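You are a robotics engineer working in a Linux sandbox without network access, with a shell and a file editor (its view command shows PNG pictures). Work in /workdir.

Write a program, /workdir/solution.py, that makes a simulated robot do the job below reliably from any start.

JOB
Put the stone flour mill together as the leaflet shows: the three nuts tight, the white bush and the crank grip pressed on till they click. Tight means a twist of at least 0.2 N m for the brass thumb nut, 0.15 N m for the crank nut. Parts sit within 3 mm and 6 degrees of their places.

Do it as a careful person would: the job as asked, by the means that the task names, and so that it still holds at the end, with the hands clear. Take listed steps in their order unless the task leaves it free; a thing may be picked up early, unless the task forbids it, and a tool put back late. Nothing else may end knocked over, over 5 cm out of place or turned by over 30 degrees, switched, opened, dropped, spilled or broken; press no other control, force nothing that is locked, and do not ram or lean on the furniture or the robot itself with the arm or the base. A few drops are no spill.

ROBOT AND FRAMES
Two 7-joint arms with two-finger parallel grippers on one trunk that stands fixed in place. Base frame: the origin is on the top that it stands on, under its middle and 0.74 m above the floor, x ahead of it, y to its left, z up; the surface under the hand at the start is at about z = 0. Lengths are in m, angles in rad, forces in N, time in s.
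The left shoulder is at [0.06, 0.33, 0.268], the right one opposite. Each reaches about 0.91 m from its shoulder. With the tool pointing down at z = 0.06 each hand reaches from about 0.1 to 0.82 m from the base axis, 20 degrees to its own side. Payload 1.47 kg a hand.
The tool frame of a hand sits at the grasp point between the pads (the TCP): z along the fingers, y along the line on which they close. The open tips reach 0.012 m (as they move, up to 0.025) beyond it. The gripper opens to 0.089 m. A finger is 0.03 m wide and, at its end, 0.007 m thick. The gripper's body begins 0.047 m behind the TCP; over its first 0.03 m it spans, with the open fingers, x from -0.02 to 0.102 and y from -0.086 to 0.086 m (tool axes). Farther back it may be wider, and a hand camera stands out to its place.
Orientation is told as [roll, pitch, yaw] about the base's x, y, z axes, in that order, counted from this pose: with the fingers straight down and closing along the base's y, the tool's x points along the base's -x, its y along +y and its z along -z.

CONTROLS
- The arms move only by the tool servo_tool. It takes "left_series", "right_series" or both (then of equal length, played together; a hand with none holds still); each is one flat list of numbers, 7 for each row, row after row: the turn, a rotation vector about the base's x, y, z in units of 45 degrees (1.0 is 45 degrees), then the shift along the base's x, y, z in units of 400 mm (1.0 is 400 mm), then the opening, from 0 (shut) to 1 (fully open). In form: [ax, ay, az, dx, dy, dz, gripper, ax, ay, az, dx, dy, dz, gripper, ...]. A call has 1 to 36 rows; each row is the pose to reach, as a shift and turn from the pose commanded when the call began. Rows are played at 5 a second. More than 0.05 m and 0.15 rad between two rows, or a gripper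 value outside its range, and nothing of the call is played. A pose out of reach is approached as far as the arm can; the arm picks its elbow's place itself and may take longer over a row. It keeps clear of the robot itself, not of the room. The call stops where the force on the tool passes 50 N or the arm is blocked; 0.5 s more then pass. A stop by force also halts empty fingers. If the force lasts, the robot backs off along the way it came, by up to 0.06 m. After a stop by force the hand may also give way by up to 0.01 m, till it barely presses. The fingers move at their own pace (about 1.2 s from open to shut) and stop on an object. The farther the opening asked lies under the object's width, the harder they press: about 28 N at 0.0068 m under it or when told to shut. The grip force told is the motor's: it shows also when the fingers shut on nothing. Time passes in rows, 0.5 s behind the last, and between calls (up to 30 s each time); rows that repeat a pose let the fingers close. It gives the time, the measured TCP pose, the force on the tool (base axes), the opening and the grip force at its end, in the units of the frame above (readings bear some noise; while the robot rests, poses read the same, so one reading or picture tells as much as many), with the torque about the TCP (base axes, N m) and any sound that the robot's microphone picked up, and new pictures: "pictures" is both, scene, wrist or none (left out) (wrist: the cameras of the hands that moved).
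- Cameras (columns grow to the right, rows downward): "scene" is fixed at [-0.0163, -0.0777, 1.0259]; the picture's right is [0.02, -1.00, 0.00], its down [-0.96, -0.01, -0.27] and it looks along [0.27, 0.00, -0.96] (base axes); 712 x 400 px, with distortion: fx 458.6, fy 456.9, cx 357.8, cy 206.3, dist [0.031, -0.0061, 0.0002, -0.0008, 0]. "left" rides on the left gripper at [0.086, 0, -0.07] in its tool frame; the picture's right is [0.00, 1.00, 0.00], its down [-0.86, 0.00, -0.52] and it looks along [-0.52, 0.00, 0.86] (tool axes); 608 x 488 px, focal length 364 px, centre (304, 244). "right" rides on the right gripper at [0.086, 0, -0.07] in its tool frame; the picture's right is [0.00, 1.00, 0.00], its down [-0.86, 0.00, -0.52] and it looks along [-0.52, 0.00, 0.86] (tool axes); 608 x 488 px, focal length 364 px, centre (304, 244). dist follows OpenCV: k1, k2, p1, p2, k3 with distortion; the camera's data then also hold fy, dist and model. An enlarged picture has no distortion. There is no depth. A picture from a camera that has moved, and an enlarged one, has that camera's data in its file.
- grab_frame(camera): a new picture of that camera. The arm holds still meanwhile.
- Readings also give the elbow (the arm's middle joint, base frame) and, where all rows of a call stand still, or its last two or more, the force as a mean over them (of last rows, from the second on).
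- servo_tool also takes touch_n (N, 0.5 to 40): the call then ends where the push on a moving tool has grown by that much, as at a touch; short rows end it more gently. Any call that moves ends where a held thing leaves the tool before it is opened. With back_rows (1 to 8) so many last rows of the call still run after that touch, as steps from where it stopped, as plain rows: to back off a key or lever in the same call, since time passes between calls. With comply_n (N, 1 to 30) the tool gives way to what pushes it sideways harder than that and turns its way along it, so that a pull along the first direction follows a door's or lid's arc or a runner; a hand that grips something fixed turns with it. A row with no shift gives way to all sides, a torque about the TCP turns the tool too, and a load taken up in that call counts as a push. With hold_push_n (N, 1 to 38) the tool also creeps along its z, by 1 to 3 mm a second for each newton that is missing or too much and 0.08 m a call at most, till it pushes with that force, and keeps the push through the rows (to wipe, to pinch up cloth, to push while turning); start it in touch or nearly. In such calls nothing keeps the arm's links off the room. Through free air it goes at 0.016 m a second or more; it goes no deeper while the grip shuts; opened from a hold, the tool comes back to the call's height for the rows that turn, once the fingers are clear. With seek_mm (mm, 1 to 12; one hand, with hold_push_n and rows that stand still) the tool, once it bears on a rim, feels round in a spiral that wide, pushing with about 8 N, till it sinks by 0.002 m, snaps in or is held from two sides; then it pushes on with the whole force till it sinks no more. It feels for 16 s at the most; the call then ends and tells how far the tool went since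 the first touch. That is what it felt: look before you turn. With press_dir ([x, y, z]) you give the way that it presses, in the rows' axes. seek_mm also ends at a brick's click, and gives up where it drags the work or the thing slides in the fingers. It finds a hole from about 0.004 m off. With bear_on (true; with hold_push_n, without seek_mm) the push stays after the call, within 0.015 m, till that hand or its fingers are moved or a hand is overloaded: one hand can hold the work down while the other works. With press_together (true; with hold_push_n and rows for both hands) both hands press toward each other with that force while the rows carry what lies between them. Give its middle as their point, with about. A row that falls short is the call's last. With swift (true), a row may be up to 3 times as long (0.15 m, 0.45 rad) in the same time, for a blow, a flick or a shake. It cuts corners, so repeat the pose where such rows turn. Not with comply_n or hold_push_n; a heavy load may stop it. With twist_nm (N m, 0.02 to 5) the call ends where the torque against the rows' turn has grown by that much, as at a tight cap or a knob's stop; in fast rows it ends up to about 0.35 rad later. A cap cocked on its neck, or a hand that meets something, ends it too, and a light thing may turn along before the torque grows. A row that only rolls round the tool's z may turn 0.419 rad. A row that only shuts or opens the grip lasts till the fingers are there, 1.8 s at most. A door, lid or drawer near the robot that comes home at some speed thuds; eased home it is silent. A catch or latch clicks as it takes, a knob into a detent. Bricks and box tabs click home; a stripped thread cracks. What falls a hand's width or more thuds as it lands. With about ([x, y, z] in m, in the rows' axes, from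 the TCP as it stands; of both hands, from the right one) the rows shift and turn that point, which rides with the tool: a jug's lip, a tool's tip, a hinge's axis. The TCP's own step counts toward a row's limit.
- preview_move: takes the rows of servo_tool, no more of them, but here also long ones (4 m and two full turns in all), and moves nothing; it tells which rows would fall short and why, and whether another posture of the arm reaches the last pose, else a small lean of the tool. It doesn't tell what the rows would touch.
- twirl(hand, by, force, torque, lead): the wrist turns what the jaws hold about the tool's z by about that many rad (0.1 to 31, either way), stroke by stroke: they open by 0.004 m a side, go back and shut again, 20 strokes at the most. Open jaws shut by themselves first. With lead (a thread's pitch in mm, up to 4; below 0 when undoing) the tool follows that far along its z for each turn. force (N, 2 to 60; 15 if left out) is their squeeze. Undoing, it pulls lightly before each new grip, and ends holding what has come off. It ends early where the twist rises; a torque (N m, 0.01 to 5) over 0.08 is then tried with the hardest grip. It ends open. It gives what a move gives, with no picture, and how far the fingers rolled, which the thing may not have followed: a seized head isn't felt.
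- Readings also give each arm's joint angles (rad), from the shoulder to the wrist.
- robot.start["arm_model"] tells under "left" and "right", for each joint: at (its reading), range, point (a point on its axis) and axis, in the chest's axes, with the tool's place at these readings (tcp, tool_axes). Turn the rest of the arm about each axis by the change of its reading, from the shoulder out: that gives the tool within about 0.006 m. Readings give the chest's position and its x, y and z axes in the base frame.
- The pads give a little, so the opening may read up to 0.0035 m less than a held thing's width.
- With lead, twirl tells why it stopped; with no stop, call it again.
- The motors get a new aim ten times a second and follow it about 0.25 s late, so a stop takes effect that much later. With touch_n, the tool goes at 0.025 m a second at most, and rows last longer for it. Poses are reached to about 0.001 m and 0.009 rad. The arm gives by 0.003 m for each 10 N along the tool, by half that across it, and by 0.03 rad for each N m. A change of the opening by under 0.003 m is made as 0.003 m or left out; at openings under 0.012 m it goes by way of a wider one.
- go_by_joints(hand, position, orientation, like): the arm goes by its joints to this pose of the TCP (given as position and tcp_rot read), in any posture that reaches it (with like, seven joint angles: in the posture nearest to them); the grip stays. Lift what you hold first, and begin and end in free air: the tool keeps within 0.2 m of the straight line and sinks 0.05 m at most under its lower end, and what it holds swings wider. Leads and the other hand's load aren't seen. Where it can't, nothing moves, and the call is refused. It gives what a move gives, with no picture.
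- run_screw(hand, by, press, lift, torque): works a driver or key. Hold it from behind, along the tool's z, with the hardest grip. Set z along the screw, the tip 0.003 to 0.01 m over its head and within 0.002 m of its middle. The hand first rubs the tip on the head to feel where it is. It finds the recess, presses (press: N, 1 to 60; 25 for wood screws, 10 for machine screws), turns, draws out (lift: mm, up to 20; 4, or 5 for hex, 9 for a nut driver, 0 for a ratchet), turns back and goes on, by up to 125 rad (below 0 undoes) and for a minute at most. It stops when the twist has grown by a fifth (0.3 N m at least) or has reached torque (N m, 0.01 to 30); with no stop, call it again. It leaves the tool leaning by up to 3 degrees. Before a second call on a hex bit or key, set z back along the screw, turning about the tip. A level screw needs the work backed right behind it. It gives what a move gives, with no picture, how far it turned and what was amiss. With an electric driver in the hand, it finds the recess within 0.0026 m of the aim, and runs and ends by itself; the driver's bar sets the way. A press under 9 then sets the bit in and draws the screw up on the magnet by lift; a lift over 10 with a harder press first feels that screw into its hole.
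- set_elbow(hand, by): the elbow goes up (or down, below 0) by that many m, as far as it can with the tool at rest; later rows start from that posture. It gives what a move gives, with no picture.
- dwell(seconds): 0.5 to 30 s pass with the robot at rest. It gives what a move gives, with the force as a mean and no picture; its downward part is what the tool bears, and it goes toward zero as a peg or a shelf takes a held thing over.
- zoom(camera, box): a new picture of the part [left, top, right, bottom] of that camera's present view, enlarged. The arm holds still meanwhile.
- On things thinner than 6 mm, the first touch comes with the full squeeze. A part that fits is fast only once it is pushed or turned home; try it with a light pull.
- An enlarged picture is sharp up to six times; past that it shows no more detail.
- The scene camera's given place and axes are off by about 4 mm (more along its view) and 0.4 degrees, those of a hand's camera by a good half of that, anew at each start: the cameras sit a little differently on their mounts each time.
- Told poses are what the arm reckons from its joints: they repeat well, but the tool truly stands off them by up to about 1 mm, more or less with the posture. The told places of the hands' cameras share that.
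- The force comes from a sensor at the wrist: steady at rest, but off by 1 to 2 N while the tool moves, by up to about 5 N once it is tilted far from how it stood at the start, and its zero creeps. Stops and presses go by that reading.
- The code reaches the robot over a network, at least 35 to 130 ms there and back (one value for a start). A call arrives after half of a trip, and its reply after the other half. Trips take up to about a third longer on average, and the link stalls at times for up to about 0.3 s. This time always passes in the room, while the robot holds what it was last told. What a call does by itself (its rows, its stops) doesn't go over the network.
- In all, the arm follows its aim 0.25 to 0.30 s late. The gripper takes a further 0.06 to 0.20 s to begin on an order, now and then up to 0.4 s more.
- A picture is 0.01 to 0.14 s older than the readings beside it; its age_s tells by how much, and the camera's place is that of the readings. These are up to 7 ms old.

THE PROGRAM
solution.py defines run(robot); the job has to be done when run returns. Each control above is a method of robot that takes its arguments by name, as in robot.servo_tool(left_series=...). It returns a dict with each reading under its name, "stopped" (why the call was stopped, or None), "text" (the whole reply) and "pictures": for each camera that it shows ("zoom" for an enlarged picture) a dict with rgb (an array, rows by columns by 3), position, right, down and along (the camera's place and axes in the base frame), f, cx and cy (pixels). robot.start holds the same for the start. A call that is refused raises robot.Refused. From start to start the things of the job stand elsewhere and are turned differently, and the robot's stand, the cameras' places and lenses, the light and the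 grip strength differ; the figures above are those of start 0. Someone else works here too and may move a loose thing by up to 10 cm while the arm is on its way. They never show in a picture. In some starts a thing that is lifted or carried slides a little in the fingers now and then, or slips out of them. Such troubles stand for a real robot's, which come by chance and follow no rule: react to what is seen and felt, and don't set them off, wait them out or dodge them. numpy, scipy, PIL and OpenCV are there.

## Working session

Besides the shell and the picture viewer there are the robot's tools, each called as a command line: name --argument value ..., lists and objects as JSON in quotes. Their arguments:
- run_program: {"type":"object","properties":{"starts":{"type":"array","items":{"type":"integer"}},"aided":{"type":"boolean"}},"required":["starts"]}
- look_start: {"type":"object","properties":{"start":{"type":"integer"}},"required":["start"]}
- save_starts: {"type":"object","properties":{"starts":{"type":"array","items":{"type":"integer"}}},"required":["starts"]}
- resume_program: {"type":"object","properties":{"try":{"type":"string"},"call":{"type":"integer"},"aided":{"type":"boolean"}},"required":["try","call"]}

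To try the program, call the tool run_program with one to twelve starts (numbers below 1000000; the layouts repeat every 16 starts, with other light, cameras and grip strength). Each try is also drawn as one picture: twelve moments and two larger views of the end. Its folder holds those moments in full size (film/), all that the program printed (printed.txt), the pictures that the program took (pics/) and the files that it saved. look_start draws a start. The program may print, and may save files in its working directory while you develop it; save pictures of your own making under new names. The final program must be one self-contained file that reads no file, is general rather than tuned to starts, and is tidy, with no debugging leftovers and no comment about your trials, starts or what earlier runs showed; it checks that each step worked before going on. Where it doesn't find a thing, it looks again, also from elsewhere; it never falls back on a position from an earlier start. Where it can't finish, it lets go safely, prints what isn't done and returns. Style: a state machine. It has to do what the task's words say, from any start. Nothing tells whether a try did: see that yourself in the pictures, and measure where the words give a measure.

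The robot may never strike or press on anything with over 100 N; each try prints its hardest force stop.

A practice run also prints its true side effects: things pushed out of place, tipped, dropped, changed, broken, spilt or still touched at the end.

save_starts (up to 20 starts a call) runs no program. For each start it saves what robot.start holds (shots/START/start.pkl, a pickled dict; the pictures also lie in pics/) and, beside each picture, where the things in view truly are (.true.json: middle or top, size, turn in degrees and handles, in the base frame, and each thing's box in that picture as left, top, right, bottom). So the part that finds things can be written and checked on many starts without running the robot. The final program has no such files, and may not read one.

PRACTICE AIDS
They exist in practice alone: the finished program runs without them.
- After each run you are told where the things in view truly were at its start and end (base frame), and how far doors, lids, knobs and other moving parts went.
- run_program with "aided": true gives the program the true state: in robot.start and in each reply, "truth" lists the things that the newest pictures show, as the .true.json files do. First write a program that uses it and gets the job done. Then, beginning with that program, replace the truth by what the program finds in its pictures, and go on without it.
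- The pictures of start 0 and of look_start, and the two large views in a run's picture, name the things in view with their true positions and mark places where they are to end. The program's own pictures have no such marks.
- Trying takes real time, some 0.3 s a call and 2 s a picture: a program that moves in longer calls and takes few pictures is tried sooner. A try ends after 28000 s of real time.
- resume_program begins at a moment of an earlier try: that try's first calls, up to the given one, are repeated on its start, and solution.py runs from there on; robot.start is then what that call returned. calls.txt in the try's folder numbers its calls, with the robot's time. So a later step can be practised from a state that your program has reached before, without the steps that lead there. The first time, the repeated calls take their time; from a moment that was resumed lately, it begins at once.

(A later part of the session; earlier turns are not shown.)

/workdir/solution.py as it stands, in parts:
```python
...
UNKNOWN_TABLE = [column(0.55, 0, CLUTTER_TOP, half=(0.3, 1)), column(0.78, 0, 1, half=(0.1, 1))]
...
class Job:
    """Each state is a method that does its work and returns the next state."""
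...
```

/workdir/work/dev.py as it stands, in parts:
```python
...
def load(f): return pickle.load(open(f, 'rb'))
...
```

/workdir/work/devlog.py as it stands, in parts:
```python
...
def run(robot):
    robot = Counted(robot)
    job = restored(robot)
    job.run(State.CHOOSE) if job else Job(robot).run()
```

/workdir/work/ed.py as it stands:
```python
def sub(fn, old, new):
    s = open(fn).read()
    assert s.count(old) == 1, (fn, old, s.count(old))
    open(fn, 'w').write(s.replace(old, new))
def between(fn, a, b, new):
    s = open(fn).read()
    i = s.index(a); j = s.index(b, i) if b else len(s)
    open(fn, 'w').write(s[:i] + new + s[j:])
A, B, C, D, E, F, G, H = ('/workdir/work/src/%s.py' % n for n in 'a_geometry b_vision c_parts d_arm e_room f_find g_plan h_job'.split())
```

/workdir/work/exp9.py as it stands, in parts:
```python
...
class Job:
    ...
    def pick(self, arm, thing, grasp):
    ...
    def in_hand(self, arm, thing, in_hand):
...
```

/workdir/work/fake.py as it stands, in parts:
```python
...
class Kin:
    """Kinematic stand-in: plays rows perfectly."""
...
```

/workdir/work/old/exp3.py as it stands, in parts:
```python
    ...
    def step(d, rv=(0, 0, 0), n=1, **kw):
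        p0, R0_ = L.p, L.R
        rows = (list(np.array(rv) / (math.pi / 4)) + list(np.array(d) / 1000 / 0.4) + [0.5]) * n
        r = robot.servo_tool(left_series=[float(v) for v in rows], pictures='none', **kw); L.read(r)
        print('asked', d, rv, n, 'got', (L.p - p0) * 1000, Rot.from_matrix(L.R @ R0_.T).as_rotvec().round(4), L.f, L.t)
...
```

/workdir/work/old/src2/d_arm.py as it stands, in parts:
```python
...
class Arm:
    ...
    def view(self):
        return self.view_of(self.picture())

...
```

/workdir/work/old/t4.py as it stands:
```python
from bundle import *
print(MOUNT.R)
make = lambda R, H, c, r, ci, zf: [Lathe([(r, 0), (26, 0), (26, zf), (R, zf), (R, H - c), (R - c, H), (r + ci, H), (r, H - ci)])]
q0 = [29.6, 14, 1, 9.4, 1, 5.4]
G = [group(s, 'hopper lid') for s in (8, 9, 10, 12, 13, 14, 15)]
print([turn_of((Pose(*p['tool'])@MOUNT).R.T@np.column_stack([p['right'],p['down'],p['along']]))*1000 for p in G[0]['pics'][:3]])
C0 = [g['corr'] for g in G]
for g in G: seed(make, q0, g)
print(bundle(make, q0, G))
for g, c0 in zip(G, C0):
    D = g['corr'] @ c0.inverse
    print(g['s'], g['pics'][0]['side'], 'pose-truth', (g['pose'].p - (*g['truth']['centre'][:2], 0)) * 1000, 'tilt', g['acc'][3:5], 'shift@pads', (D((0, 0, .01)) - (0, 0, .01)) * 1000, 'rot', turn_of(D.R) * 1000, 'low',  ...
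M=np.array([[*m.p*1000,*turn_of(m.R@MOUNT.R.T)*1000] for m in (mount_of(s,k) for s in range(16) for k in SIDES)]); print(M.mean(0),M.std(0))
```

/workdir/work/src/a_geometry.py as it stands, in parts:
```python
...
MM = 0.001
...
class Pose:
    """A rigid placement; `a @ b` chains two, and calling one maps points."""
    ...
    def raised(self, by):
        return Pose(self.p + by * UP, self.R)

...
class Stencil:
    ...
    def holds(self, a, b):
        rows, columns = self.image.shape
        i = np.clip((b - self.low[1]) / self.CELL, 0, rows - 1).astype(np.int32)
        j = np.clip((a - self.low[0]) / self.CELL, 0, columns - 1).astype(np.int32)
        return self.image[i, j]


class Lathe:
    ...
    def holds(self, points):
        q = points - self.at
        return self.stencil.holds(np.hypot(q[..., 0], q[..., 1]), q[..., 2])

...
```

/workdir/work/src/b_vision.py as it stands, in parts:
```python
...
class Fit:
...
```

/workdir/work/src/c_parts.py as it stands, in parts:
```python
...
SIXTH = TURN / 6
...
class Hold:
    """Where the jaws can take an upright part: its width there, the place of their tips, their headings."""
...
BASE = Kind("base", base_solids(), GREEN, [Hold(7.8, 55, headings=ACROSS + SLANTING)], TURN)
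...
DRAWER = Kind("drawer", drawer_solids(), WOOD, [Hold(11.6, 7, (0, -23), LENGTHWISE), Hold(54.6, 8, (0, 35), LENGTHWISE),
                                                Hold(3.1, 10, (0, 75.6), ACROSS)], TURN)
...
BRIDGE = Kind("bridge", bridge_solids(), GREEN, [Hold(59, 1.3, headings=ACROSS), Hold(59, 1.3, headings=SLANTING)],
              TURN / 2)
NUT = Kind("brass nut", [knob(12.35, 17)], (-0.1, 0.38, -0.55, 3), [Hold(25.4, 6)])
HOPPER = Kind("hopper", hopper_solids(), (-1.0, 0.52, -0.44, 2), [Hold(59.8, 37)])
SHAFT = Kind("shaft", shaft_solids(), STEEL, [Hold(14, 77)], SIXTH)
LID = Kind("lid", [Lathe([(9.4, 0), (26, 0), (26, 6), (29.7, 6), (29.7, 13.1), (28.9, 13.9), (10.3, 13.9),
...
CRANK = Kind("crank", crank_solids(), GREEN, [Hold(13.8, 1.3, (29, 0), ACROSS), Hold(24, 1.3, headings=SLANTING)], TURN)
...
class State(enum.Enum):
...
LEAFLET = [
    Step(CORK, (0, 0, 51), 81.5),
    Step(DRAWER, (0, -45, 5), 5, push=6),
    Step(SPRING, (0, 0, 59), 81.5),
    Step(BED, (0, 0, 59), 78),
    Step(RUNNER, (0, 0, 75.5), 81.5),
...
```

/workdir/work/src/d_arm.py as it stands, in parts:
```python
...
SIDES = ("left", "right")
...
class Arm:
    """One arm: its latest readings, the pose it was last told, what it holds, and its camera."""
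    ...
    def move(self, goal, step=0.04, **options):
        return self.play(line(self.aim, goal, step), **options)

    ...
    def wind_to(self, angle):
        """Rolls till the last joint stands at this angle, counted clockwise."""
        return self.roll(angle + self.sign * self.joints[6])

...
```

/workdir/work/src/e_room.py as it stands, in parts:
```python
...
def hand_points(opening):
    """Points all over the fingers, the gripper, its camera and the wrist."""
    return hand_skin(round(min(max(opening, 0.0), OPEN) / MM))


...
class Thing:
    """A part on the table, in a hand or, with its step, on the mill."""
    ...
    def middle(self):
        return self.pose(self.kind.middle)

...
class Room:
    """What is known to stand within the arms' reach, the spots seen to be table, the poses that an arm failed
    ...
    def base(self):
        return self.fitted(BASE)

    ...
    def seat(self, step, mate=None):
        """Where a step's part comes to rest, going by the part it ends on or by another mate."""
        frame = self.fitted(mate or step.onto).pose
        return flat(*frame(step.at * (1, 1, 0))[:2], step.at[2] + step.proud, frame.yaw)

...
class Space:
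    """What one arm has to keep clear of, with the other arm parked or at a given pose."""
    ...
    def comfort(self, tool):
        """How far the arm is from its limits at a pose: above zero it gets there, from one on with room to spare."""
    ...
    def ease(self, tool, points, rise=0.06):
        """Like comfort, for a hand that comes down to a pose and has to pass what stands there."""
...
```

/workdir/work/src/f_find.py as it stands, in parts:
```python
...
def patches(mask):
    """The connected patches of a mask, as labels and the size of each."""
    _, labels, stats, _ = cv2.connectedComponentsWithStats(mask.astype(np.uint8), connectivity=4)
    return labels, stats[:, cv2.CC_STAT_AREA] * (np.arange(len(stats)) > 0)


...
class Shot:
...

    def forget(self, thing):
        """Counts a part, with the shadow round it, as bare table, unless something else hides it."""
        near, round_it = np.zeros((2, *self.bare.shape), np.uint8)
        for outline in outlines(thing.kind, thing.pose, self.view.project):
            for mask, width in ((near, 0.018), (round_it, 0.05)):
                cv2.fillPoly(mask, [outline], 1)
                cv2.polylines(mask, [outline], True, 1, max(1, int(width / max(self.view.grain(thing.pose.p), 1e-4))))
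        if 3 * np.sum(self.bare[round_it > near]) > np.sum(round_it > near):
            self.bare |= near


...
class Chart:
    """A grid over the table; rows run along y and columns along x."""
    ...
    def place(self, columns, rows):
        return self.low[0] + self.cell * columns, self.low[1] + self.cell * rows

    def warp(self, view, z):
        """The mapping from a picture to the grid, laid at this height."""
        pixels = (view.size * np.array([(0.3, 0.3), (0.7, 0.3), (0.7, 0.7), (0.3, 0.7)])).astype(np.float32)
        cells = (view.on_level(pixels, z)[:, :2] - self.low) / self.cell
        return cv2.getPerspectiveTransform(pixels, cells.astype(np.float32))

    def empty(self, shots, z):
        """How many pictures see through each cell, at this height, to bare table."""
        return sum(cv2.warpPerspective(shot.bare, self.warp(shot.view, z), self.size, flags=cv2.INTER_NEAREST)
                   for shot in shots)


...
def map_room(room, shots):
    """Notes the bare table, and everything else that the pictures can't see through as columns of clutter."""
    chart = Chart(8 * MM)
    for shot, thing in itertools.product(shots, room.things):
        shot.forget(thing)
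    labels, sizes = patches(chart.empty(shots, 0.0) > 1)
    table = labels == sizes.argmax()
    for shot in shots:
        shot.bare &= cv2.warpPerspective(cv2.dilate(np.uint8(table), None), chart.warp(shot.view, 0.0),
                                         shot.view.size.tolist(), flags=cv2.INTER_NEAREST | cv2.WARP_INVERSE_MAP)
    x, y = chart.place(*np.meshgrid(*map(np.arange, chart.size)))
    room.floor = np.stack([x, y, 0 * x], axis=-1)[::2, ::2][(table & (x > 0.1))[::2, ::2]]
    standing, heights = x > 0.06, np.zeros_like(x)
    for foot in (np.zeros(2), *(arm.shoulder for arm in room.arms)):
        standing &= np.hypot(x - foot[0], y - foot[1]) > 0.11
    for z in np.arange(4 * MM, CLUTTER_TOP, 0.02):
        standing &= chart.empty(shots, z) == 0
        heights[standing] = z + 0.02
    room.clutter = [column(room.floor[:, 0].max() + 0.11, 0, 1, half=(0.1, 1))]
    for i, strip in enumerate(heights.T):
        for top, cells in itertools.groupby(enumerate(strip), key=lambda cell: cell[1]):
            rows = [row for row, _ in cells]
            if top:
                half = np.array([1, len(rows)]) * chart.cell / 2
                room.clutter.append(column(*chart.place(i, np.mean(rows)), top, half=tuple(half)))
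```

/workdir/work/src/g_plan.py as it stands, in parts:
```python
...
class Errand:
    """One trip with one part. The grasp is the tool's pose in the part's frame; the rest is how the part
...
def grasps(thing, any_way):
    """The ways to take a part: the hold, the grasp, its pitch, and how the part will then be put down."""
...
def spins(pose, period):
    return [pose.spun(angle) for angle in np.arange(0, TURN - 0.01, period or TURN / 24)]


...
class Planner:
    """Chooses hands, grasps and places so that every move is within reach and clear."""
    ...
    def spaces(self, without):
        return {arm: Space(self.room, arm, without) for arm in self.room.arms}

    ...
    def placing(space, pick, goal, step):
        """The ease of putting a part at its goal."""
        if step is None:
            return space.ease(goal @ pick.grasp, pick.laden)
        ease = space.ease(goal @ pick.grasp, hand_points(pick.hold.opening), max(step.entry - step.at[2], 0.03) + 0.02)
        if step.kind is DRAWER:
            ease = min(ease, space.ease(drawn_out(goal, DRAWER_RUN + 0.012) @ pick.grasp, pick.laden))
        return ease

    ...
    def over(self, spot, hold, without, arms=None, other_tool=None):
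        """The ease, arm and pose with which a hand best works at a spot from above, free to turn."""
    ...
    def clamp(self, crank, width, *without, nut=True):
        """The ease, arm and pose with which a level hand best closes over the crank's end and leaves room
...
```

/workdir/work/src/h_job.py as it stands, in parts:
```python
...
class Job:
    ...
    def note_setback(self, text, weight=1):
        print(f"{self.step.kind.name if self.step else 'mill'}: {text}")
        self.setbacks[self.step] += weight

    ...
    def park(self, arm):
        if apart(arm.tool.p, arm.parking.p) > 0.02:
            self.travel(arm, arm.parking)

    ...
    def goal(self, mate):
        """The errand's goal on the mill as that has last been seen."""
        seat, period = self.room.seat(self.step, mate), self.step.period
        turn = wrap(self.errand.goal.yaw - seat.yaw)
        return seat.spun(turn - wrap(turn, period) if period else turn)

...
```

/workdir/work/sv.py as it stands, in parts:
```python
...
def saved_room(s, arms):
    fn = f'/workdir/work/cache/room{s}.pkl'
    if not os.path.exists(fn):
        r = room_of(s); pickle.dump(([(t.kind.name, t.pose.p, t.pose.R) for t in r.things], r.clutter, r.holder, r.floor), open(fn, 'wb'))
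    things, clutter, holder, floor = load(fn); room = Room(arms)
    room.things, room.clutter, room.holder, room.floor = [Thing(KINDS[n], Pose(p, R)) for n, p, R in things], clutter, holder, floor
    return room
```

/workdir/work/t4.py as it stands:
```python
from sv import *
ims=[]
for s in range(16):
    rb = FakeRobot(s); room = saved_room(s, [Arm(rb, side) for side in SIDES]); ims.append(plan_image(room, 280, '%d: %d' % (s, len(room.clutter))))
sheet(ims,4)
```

View /workdir/work/m.png

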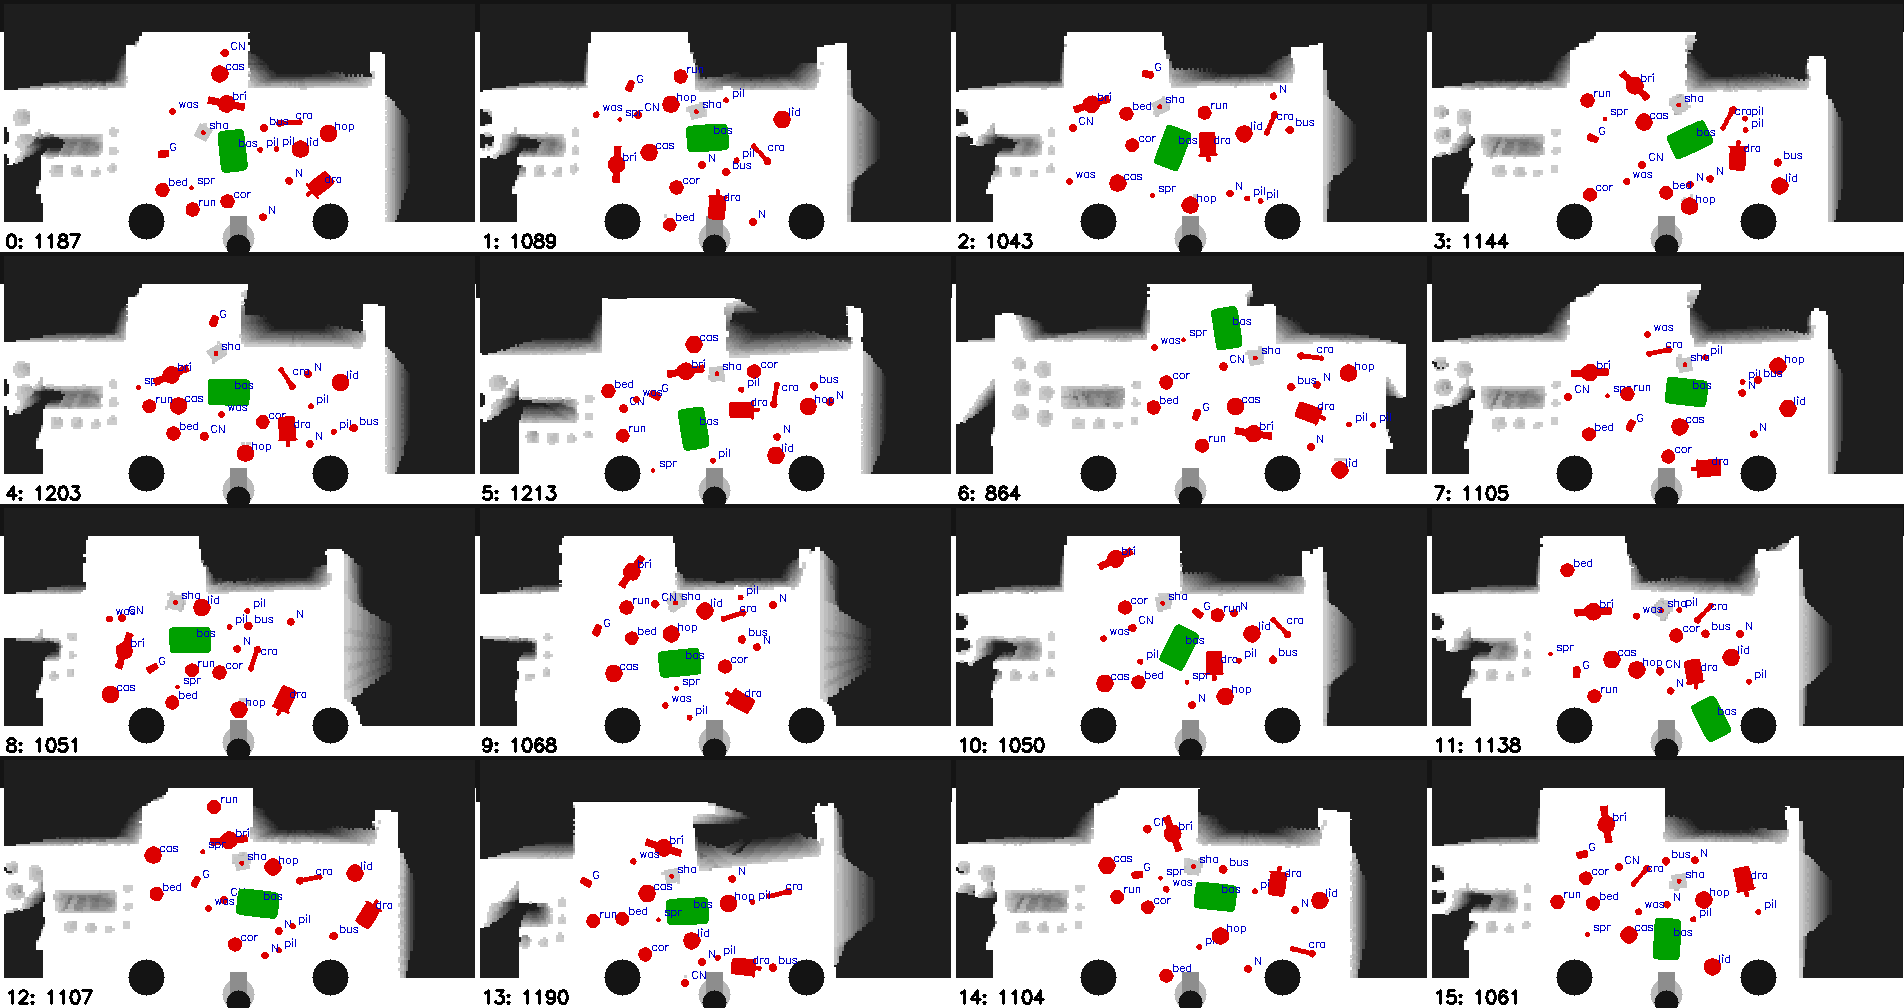

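```bash
cd /workdir/work; cat > e6.py <<'EOF'
from ed import *
between(F, "    chart = Chart(8 * MM)", "    standing, heights", '''    chart = Chart(8 * MM)
    agreed = np.uint8(chart.empty(shots, 0.0) > 1)
    for shot in shots:
        shot.confirm(cv2.warpPerspective(agreed, chart.warp(shot.view, 0.0), shot.view.size.tolist(),
                                         flags=cv2.INTER_NEAREST | cv2.WARP_INVERSE_MAP))
        for thing in room.things:
            shot.forget(thing)
    labels, sizes = patches(chart.empty(shots, 0.0) > 0)
    x, y = chart.place(*np.meshgrid(*map(np.arange, chart.size)))
    room.floor = np.stack([x, y, 0 * x], axis=-1)[::2, ::2][((labels == sizes.argmax()) & (x > 0.1))[::2, ::2]]
''')
sub(F, '''    def forget(self, thing):''', '''    def confirm(self, agreed):
        """Keeps only the bare patches that other pictures bear out in good part."""
        labels, sizes = patches(self.bare)
        self.bare &= (np.bincount(labels.ravel(), agreed.ravel()) > 0.25 * sizes)[labels]

    def forget(self, thing):''')
EOF
python3 e6.py; rm cache/room*.pkl; python3 t4.py
cat > dry.py <<'EOF'
from fake import *
import sys, traceback
class Dry(Job):
    def sight(self, arm, thing, search, turns=()): return True
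    def sight_twice(self, arm, thing): pass
    def mind_load(self, arm): pass
    def measure(self, thing, guess, view, search): return Fit(guess, 1.0, 100)
    @staticmethod
    def measure_load(arm, view, guess, search=0.0): return Fit(guess, 1.0, 100)
    @staticmethod
    def run_down(arm, nut): arm.wind_to(0.0)
    def survey(self):
        if self.surveys: print('   RESURVEY'); self.setbacks[self.step] += 99; return State.LEAVE
        self.surveys = 1
        self.room.clutter, clutter = UNKNOWN_TABLE, self.room.clutter
        for arm in self.arms: self.park(arm)
        self.room.clutter = clutter
        return State.CHOOSE
    def grasp(self):
        self.robot.widths = self.errand.hold.width
        r = super().grasp(); self.robot.widths = None; return r
    def choose(self):
        t0 = time.process_time(); r = super().choose(); e = self.errand; dt = time.process_time() - t0
        if r is State.LOCATE:
            tool = e.thing.pose @ e.grasp
            if not e.step or e.ease < 0.5 or dt > 5 or VERBOSE:
                print('  ', self.step.kind.name + ':', e.thing.kind.name, e.arm.side, 'from', e.thing.middle[:2].round(2), 'to', 'SEAT' if e.step else (e.goal.p[:2].round(2), round(math.degrees(e.goal.yaw))), 'ease %.2f' % e.ease, 'w %.0f' % (e.hold.width / MM), 'lean %.2f' % (math.pi - tool.lean), 'cpu %.0f' % dt, flush=True)
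            self.trips += 1
        return r
    def insert(self):
        e = self.errand; e.arm.move(self.goal(self.step.onto) @ e.arm.in_hand.inverse); return State.CHECK
    slide = insert
    def clamp_crank(self, width, nut):
        self.robot.widths = width; r = super().clamp_crank(width, nut); self.robot.widths = None; return r
    def travel(self, arm, goal):
        try: super().travel(arm, goal)
        except Trouble:
            print('   NO ROUTE', arm.side, arm.aim.p, '->', goal.p, 'load', arm.load and arm.load.kind.name, 'comfort %.2f' % Space(self.room, arm).comfort(goal), sys._getframe(1).f_code.co_name); raise
Arm.close_view = lambda self, *a: None
Arm.twirl = lambda self, *a: True
Arm.lean = lambda self, *a: True
Arm.clicked = True
VERBOSE = len(sys.argv) > 2
_print = print
def print(*a, **k):
    if not (isinstance(a[0], str) and any(w in a[0] for w in (': in place', ': tight', 'clicked home'))): _print(*a, **k)
Job.note_setback.__globals__['print'] = print
for s in map(int, sys.argv[1].split(',')):
    rb = Kin(s); job = Dry(rb); job.trips = 0; job.room = saved_room(s, job.arms); job.planner = Planner(job.room); t0 = time.time()
    print('layout', s)
    try: job.run()
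    except Exception: traceback.print_exc(file=sys.stdout)
    print('   => finished', job.finished, 'trips', job.trips, 'sim %.0f calls %d cpu %.0f' % (rb.t, rb.calls, time.time() - t0), flush=True)
EOF
(timeout 550 python3 dry.py 0,1,2,3,4,5,6,7 > a.txt 2>&1 & timeout 550 python3 dry.py 8,9,10,11,12,13,14,15 > b.txt 2>&1; wait); cat a.txt b.txt | cut -c1-200 | head -150
```

```text
layout 0
   cork pad: cork pad right from [0.13 0.04] to SEAT ease 0.26 w 47 lean 0.00 cpu 0
   drawer: drawer right from [ 0.19 -0.29] to (array([ 0.24, -0.29]), 150) ease 1.18 w 3 lean 0.40 cpu 0
   drawer: pillar right from [ 0.32 -0.14] to (array([ 0.18, -0.06]), 0) ease 1.16 w 18 lean 0.20 cpu 0
   drawer: drawer left from [ 0.23 -0.31] to SEAT ease 0.46 w 12 lean 0.00 cpu 0
   spring: spring left from [0.18 0.17] to SEAT ease 0.07 w 14 lean 0.00 cpu 0
   bed stone: bed stone left from [0.17 0.27] to (array([0.23, 0.17]), -90) ease 1.09 w 48 lean 0.40 cpu 0
   runner stone: runner stone right from [0.1  0.16] to (array([0.17, 0.12]), 30) ease 1.16 w 48 lean 0.40 cpu 0
   brass nut: brass nut right from [ 0.08 -0.09] to SEAT ease 0.18 w 25 lean 0.00 cpu 0
shaft: found no way to bring it
   RESURVEY
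not done: the shaft is not fitted
not done: the lid is not fitted
not done: the bush is not fitted
not done: the crank is not fitted
not done: the washer is not fitted
not done: the crank nut is not fitted
not done: the crank grip is not fitted
   => finished False trips 16 sim 298 calls 181 cpu 24
layout 1
   cork pad: cork pad right from [0.18 0.14] to SEAT ease 0.38 w 47 lean 0.00 cpu 0
   drawer: brass nut right from [0.26 0.04] to (array([0.3 , 0.15]), 0) ease 1.10 w 25 lean 0.20 cpu 0
   drawer: drawer right from [ 0.12 -0.01] to SEAT ease 0.33 w 12 lean 0.00 cpu 0
   spring: spring left from [0.43 0.34] to SEAT ease 0.07 w 14 lean 0.00 cpu 0
   bed stone: bed stone left from [0.05 0.16] to (array([0.14, 0.12]), 150) ease 0.99 w 48 lean 0.40 cpu 0
   NO ROUTE left [0.359 0.025 0.129] -> [0.049 0.16  0.071] load None comfort -1.00 locate
bed stone: could not look at a part from close by: the left hand did not get there
   bed stone: bed stone left from [0.05 0.16] to (array([0.14, 0.12]), 60) ease 0.58 w 48 lean 0.20 cpu 0
   NO ROUTE left [0.359 0.025 0.129] -> [0.053 0.164 0.071] load None comfort -1.00 locate
bed stone: could not look at a part from close by: the left hand did not get there
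   bed stone: bed stone left from [0.05 0.16] to (array([0.14, 0.12]), 0) ease 0.49 w 48 lean 0.40 cpu 0
   runner stone: runner stone left from [0.58 0.12] to (array([0.58, 0.14]), 0) ease 1.11 w 48 lean 0.40 cpu 1
   pillar: pillar left from [ 0.49 -0.04] to SEAT ease 0.27 w 18 lean 0.00 cpu 0
   bridge: bridge left from [0.26 0.35] to SEAT ease 0.26 w 59 lean 0.00 cpu 0
   brass nut: brass nut right from [ 0.06 -0.14] to SEAT ease 0.33 w 25 lean 0.00 cpu 0
shaft: found no way to bring it
   RESURVEY
not done: the shaft is not fitted
not done: the lid is not fitted
not done: the bush is not fitted
not done: the crank is not fitted
not done: the washer is not fitted
not done: the crank nut is not fitted
not done: the crank grip is not fitted
   => finished False trips 17 sim 298 calls 181 cpu 28
layout 2
   cork pad: cork pad right from [0.33 0.21] to SEAT ease 0.39 w 47 lean 0.00 cpu 0
   drawer: drawer left from [ 0.33 -0.06] to SEAT ease 0.45 w 12 lean 0.00 cpu 0
   spring: spring right from [0.15 0.14] to SEAT ease 0.07 w 14 lean 0.00 cpu 0
   pillar: pillar right from [ 0.14 -0.2 ] to (array([ 0.23, -0.07]), -60) ease 1.12 w 18 lean 0.40 cpu 0
   pillar: pillar left from [ 0.13 -0.25] to (array([ 0.23, -0.09]), -60) ease 0.58 w 18 lean 0.40 cpu 0
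   casing: casing left from [0.2  0.26] to (array([0.25, 0.22]), 0) ease 1.18 w 60 lean 0.40 cpu 0
   brass nut: brass nut left from [ 0.51 -0.3 ] to (array([ 0.41, -0.1 ]), 90) ease 0.35 w 25 lean 0.40 cpu 1
shaft: found no way to bring it
   RESURVEY
not done: the shaft is not fitted
not done: the lid is not fitted
not done: the bush is not fitted
not done: the crank is not fitted
not done: the washer is not fitted
not done: the crank nut is not fitted
not done: the crank grip is not fitted
   => finished False trips 16 sim 298 calls 179 cpu 27
layout 3
      ?? limit right [ 0.44  -0.302  0.32 ] [ 0.072 -0.333  0.     2.115 -0.     1.362 -3.07 ] 0.21644107807081092
cork pad: found no way to bring it
   RESURVEY
not done: the cork pad is not fitted
not done: the drawer is not fitted
not done: the spring is not fitted
not done: the bed stone is not fitted
not done: the runner stone is not fitted
not done: the pillar is not fitted
not done: the pillar is not fitted
not done: the casing is not fitted
not done: the bridge is not fitted
not done: the brass nut is not fitted
not done: the brass nut is not fitted
not done: the hopper is not fitted
not done: the shaft is not fitted
not done: the lid is not fitted
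not done: the bush is not fitted
not done: the crank is not fitted
not done: the washer is not fitted
not done: the crank nut is not fitted
not done: the crank grip is not fitted
   => finished False trips 0 sim 9 calls 3 cpu 4
layout 4
   cork pad: cork pad left from [ 0.24 -0.09] to SEAT ease 0.38 w 47 lean 0.00 cpu 0
   drawer: drawer left from [ 0.21 -0.17] to (array([ 0.22, -0.13]), -150) ease 1.12 w 55 lean 0.00 cpu 0
   drawer: washer right from [0.27 0.06] to (array([0.31, 0.15]), -90) ease 0.60 w 21 lean 0.00 cpu 0
   drawer: drawer left from [ 0.23 -0.15] to SEAT ease 0.30 w 12 lean 0.00 cpu 0
   spring: spring left from [0.37 0.36] to SEAT ease 0.07 w 14 lean 0.00 cpu 0
   bed stone: bed stone left from [0.2  0.23] to (array([0.22, 0.18]), 0) ease 1.08 w 48 lean 0.40 cpu 1
   pillar: pillar left from [ 0.21 -0.34] to (array([ 0.28, -0.15]), -30) ease 1.16 w 18 lean 0.40 cpu 1
   brass nut: brass nut left from [ 0.17 -0.25] to (array([ 0.23, -0.15]), -60) ease 1.16 w 25 lean 0.40 cpu 0
shaft: found no way to bring it
   RESURVEY
not done: the shaft is not fitted
not done: the lid is not fitted
not done: the bush is not fitted
not done: the crank is not fitted
not done: the washer is not fitted
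not done: the crank nut is not fitted
not done: the crank grip is not fitted
   => finished False trips 17 sim 336 calls 202 cpu 28
layout 5
cork pad: found no way to bring it
   RESURVEY
not done: the cork pad is not fitted
not done: the drawer is not fitted
not done: the spring is not fitted
not done: the bed stone is not fitted
not done: the runner stone is not fitted
not done: the pillar is not fitted
not done: the pillar is not fitted
not done: the casing is not fitted
not done: the bridge is not fitted
not done: the brass nut is not fitted
not done: the brass nut is not fitted
not done: the hopper is not fitted
not done: the shaft is not fitted
not done: the lid is not fitted
not done: the bush is not fitted
not done: the crank is not fitted
not done: the washer is not fitted
not done: the crank nut is not fitted
not done: the crank grip is not fitted
   => finished False trips 0 sim 8 calls 3 cpu 4
layout 6
cork pad: found no way to bring it
   RESURVEY
not done: the cork pad is not fitted
not done: the drawer is not fitted
not done: the spring is not fitted
not done: the bed stone is not fitted
not done: the runner stone is not fitted
not done: the pillar is not fitted
not done: the pillar is not fitted
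not done: the casing is not fitted
not done: the bridge is not fitted
not done: the brass nut is not fitted
not done: the brass nut is not fitted
not done: the hopper is not fitted
not done: the shaft is not fitted
not done: the lid is not fitted
not done: the bush is not fitted
not done: the crank is not fitted
not done: the washer is not fitted
not done: the crank nut is not fitted
```

```bash
cd /workdir/work; python3 - <<'EOF'
from ed import *
sub(C, "[Hold(14, 77)]", "[Hold(14, 80)]")
sub(G, "ease = space.ease(goal @ pick.grasp, hand_points(pick.hold.opening), max(step.entry - step.at[2], 0.03) + 0.02)",
 "ease = space.ease(goal.raised(8 * MM) @ pick.grasp, hand_points(pick.hold.opening), max(step.entry - step.at[2], 0.03) + 0.012)")
EOF
sed -i "s/(': in place', ': tight', 'clicked home')/(': in place', ': tight', 'clicked home', 'not done')/" dry.py
cat > t8.py <<'EOF'
from fake import *
for s in range(16):
    rb = Kin(s); arms = [Arm(rb, side) for side in SIDES]; room = saved_room(s, arms); site = room.base.pose
    trial = Room(arms); trial.clutter, trial.things = room.fixed, [Thing(BASE, site)]
    planner = Planner(trial); spaces, eases = planner.spaces(()), []
    for step in LEAFLET:
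        thing = Thing(step.kind, trial.seat(step, BASE)); hold = step.kind.holds[0]
        if step.kind in (DRAWER, BRIDGE):
            eases.append(np.round([planner.placing(space, Errand(thing, arm, hold, grasp, Pose(), 1, 0), thing.pose, step) for arm, space in spaces.items() for _, grasp, _, _ in grasps(thing, False)], 1))
        elif step.kind is NUT: eases.append(round(planner.over(thing.pose(hold.spot), hold, ())[0], 2))
        elif step.kind is CRANK: eases.append(np.round([planner.clamp(goal, CRANK.height)[0] for goal in spins(thing.pose, SIXTH)], 1))
    print(s, site.p[:2], round(math.degrees(site.yaw)), *eases)
EOF
python3 t8.py
```

```text
0 [0.313 0.021] 6 [0.5 0.1 0.3 0.3] [1.2 1.2 0.9 1.2] 1.12 1.11 [1.1 1.2 1.1 0.9 1.2 1.2]
1 [0.359 0.025] -87 [0.3 0.4 0.4 0.4] [0.7 1.2 1.2 0.7] 1.12 1.12 [1.2 1.1 1.2 1.2 1.1 1.1]
2 [0.324 0.064] -20 [ 0.5  0.5 -0.2  0.3] [0.2 1.2 1.2 1.2] 1.12 1.12 [1.1 1.2 1.2 1.1 1.1 1.2]
3 [ 0.353 -0.084] 114 [-1.5 -1.5 -1.5 -0.3] [ 1.2 -0.3  1.1  1.1] 1.12 1.13 [1.2 1.1 1.1 1.2 1.1 1.2]
4 [0.351 0.034] -91 [0.1 0.3 0.1 0.5] [0.8 1.2 1.2 0.6] 1.12 1.12 [1.2 1.1 1.1 1.2 1.1 1.1]
5 [0.221 0.074] -171 [-0.5 -0.5 -0.5 -0.5] [1.2 1.2 1.2 1.2] 1.12 1.12 [1.1 1.2 1.2 1.2 1.2 1.1]
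6 [ 0.58 -0.13] 9 [-3.  -3.  -0.6 -0.6] [-0.  -0.  -0.3  1.2] -0.16 1.12 [-0.5 -0.8  1.1  1.1  1.1 -0.8]
7 [ 0.351 -0.072] -97 [0.5 0.5 0.3 0.3] [0.7 1.2 1.2 0.7] 1.13 1.12 [1.2 1.1 1.2 1.2 1.1 1.1]
8 [0.366 0.173] -89 [0.4 0.4 0.5 0.5] [1.2 1.2 1.2 0.4] 1.13 1.12 [1.2 1.1 1.1 1.1 1.1 0.4]
9 [0.284 0.124] -85 [0.4 0.4 0.5 0.5] [0.7 1.2 1.2 0.4] 1.12 1.13 [1.2 1.2 1.2 1.2 1.1 1.1]
10 [0.339 0.039] 153 [ 0.5  0.5  0.5 -0.4] [ 1.2 -0.1  1.2  1.2] 1.12 1.12 [1.1 1.1 1.2 1.1 1.2 1.2]
11 [ 0.085 -0.16 ] -153 [-3.8 -3.8 -3.8 -0.1] [-0.3 -0.3 -0.3 -0.3] -0.93 0.65 [-0.3 -0.3 -0.3 -0.3 -0.3 -0.3]
12 [ 0.324 -0.069] -96 [-0.9  0.5 -0.9  0.3] [0.7 1.2 1.2 0.6] 1.12 1.12 [1.2 1.1 1.2 1.2 1.1 1.1]
13 [0.297 0.096] -87 [0.3 0.3 0.5 0.5] [0.7 1.2 1.2 0.4] 1.12 1.13 [1.2 1.1 1.2 1.2 1.1 1.1]
14 [ 0.349 -0.089] -96 [0.5 0.5 0.3 0.3] [0.7 1.2 1.2 0.8] 1.13 1.12 [1.2 1.1 1.2 1.2 1.1 1.1]
15 [ 0.198 -0.002] 178 [ 0.3  0.4  0.5 -0.2] [1.2 1.2 1.2 1.2] 1.11 1.11 [-0.2  1.1  1.2  1.2  1.2  1.2]
```

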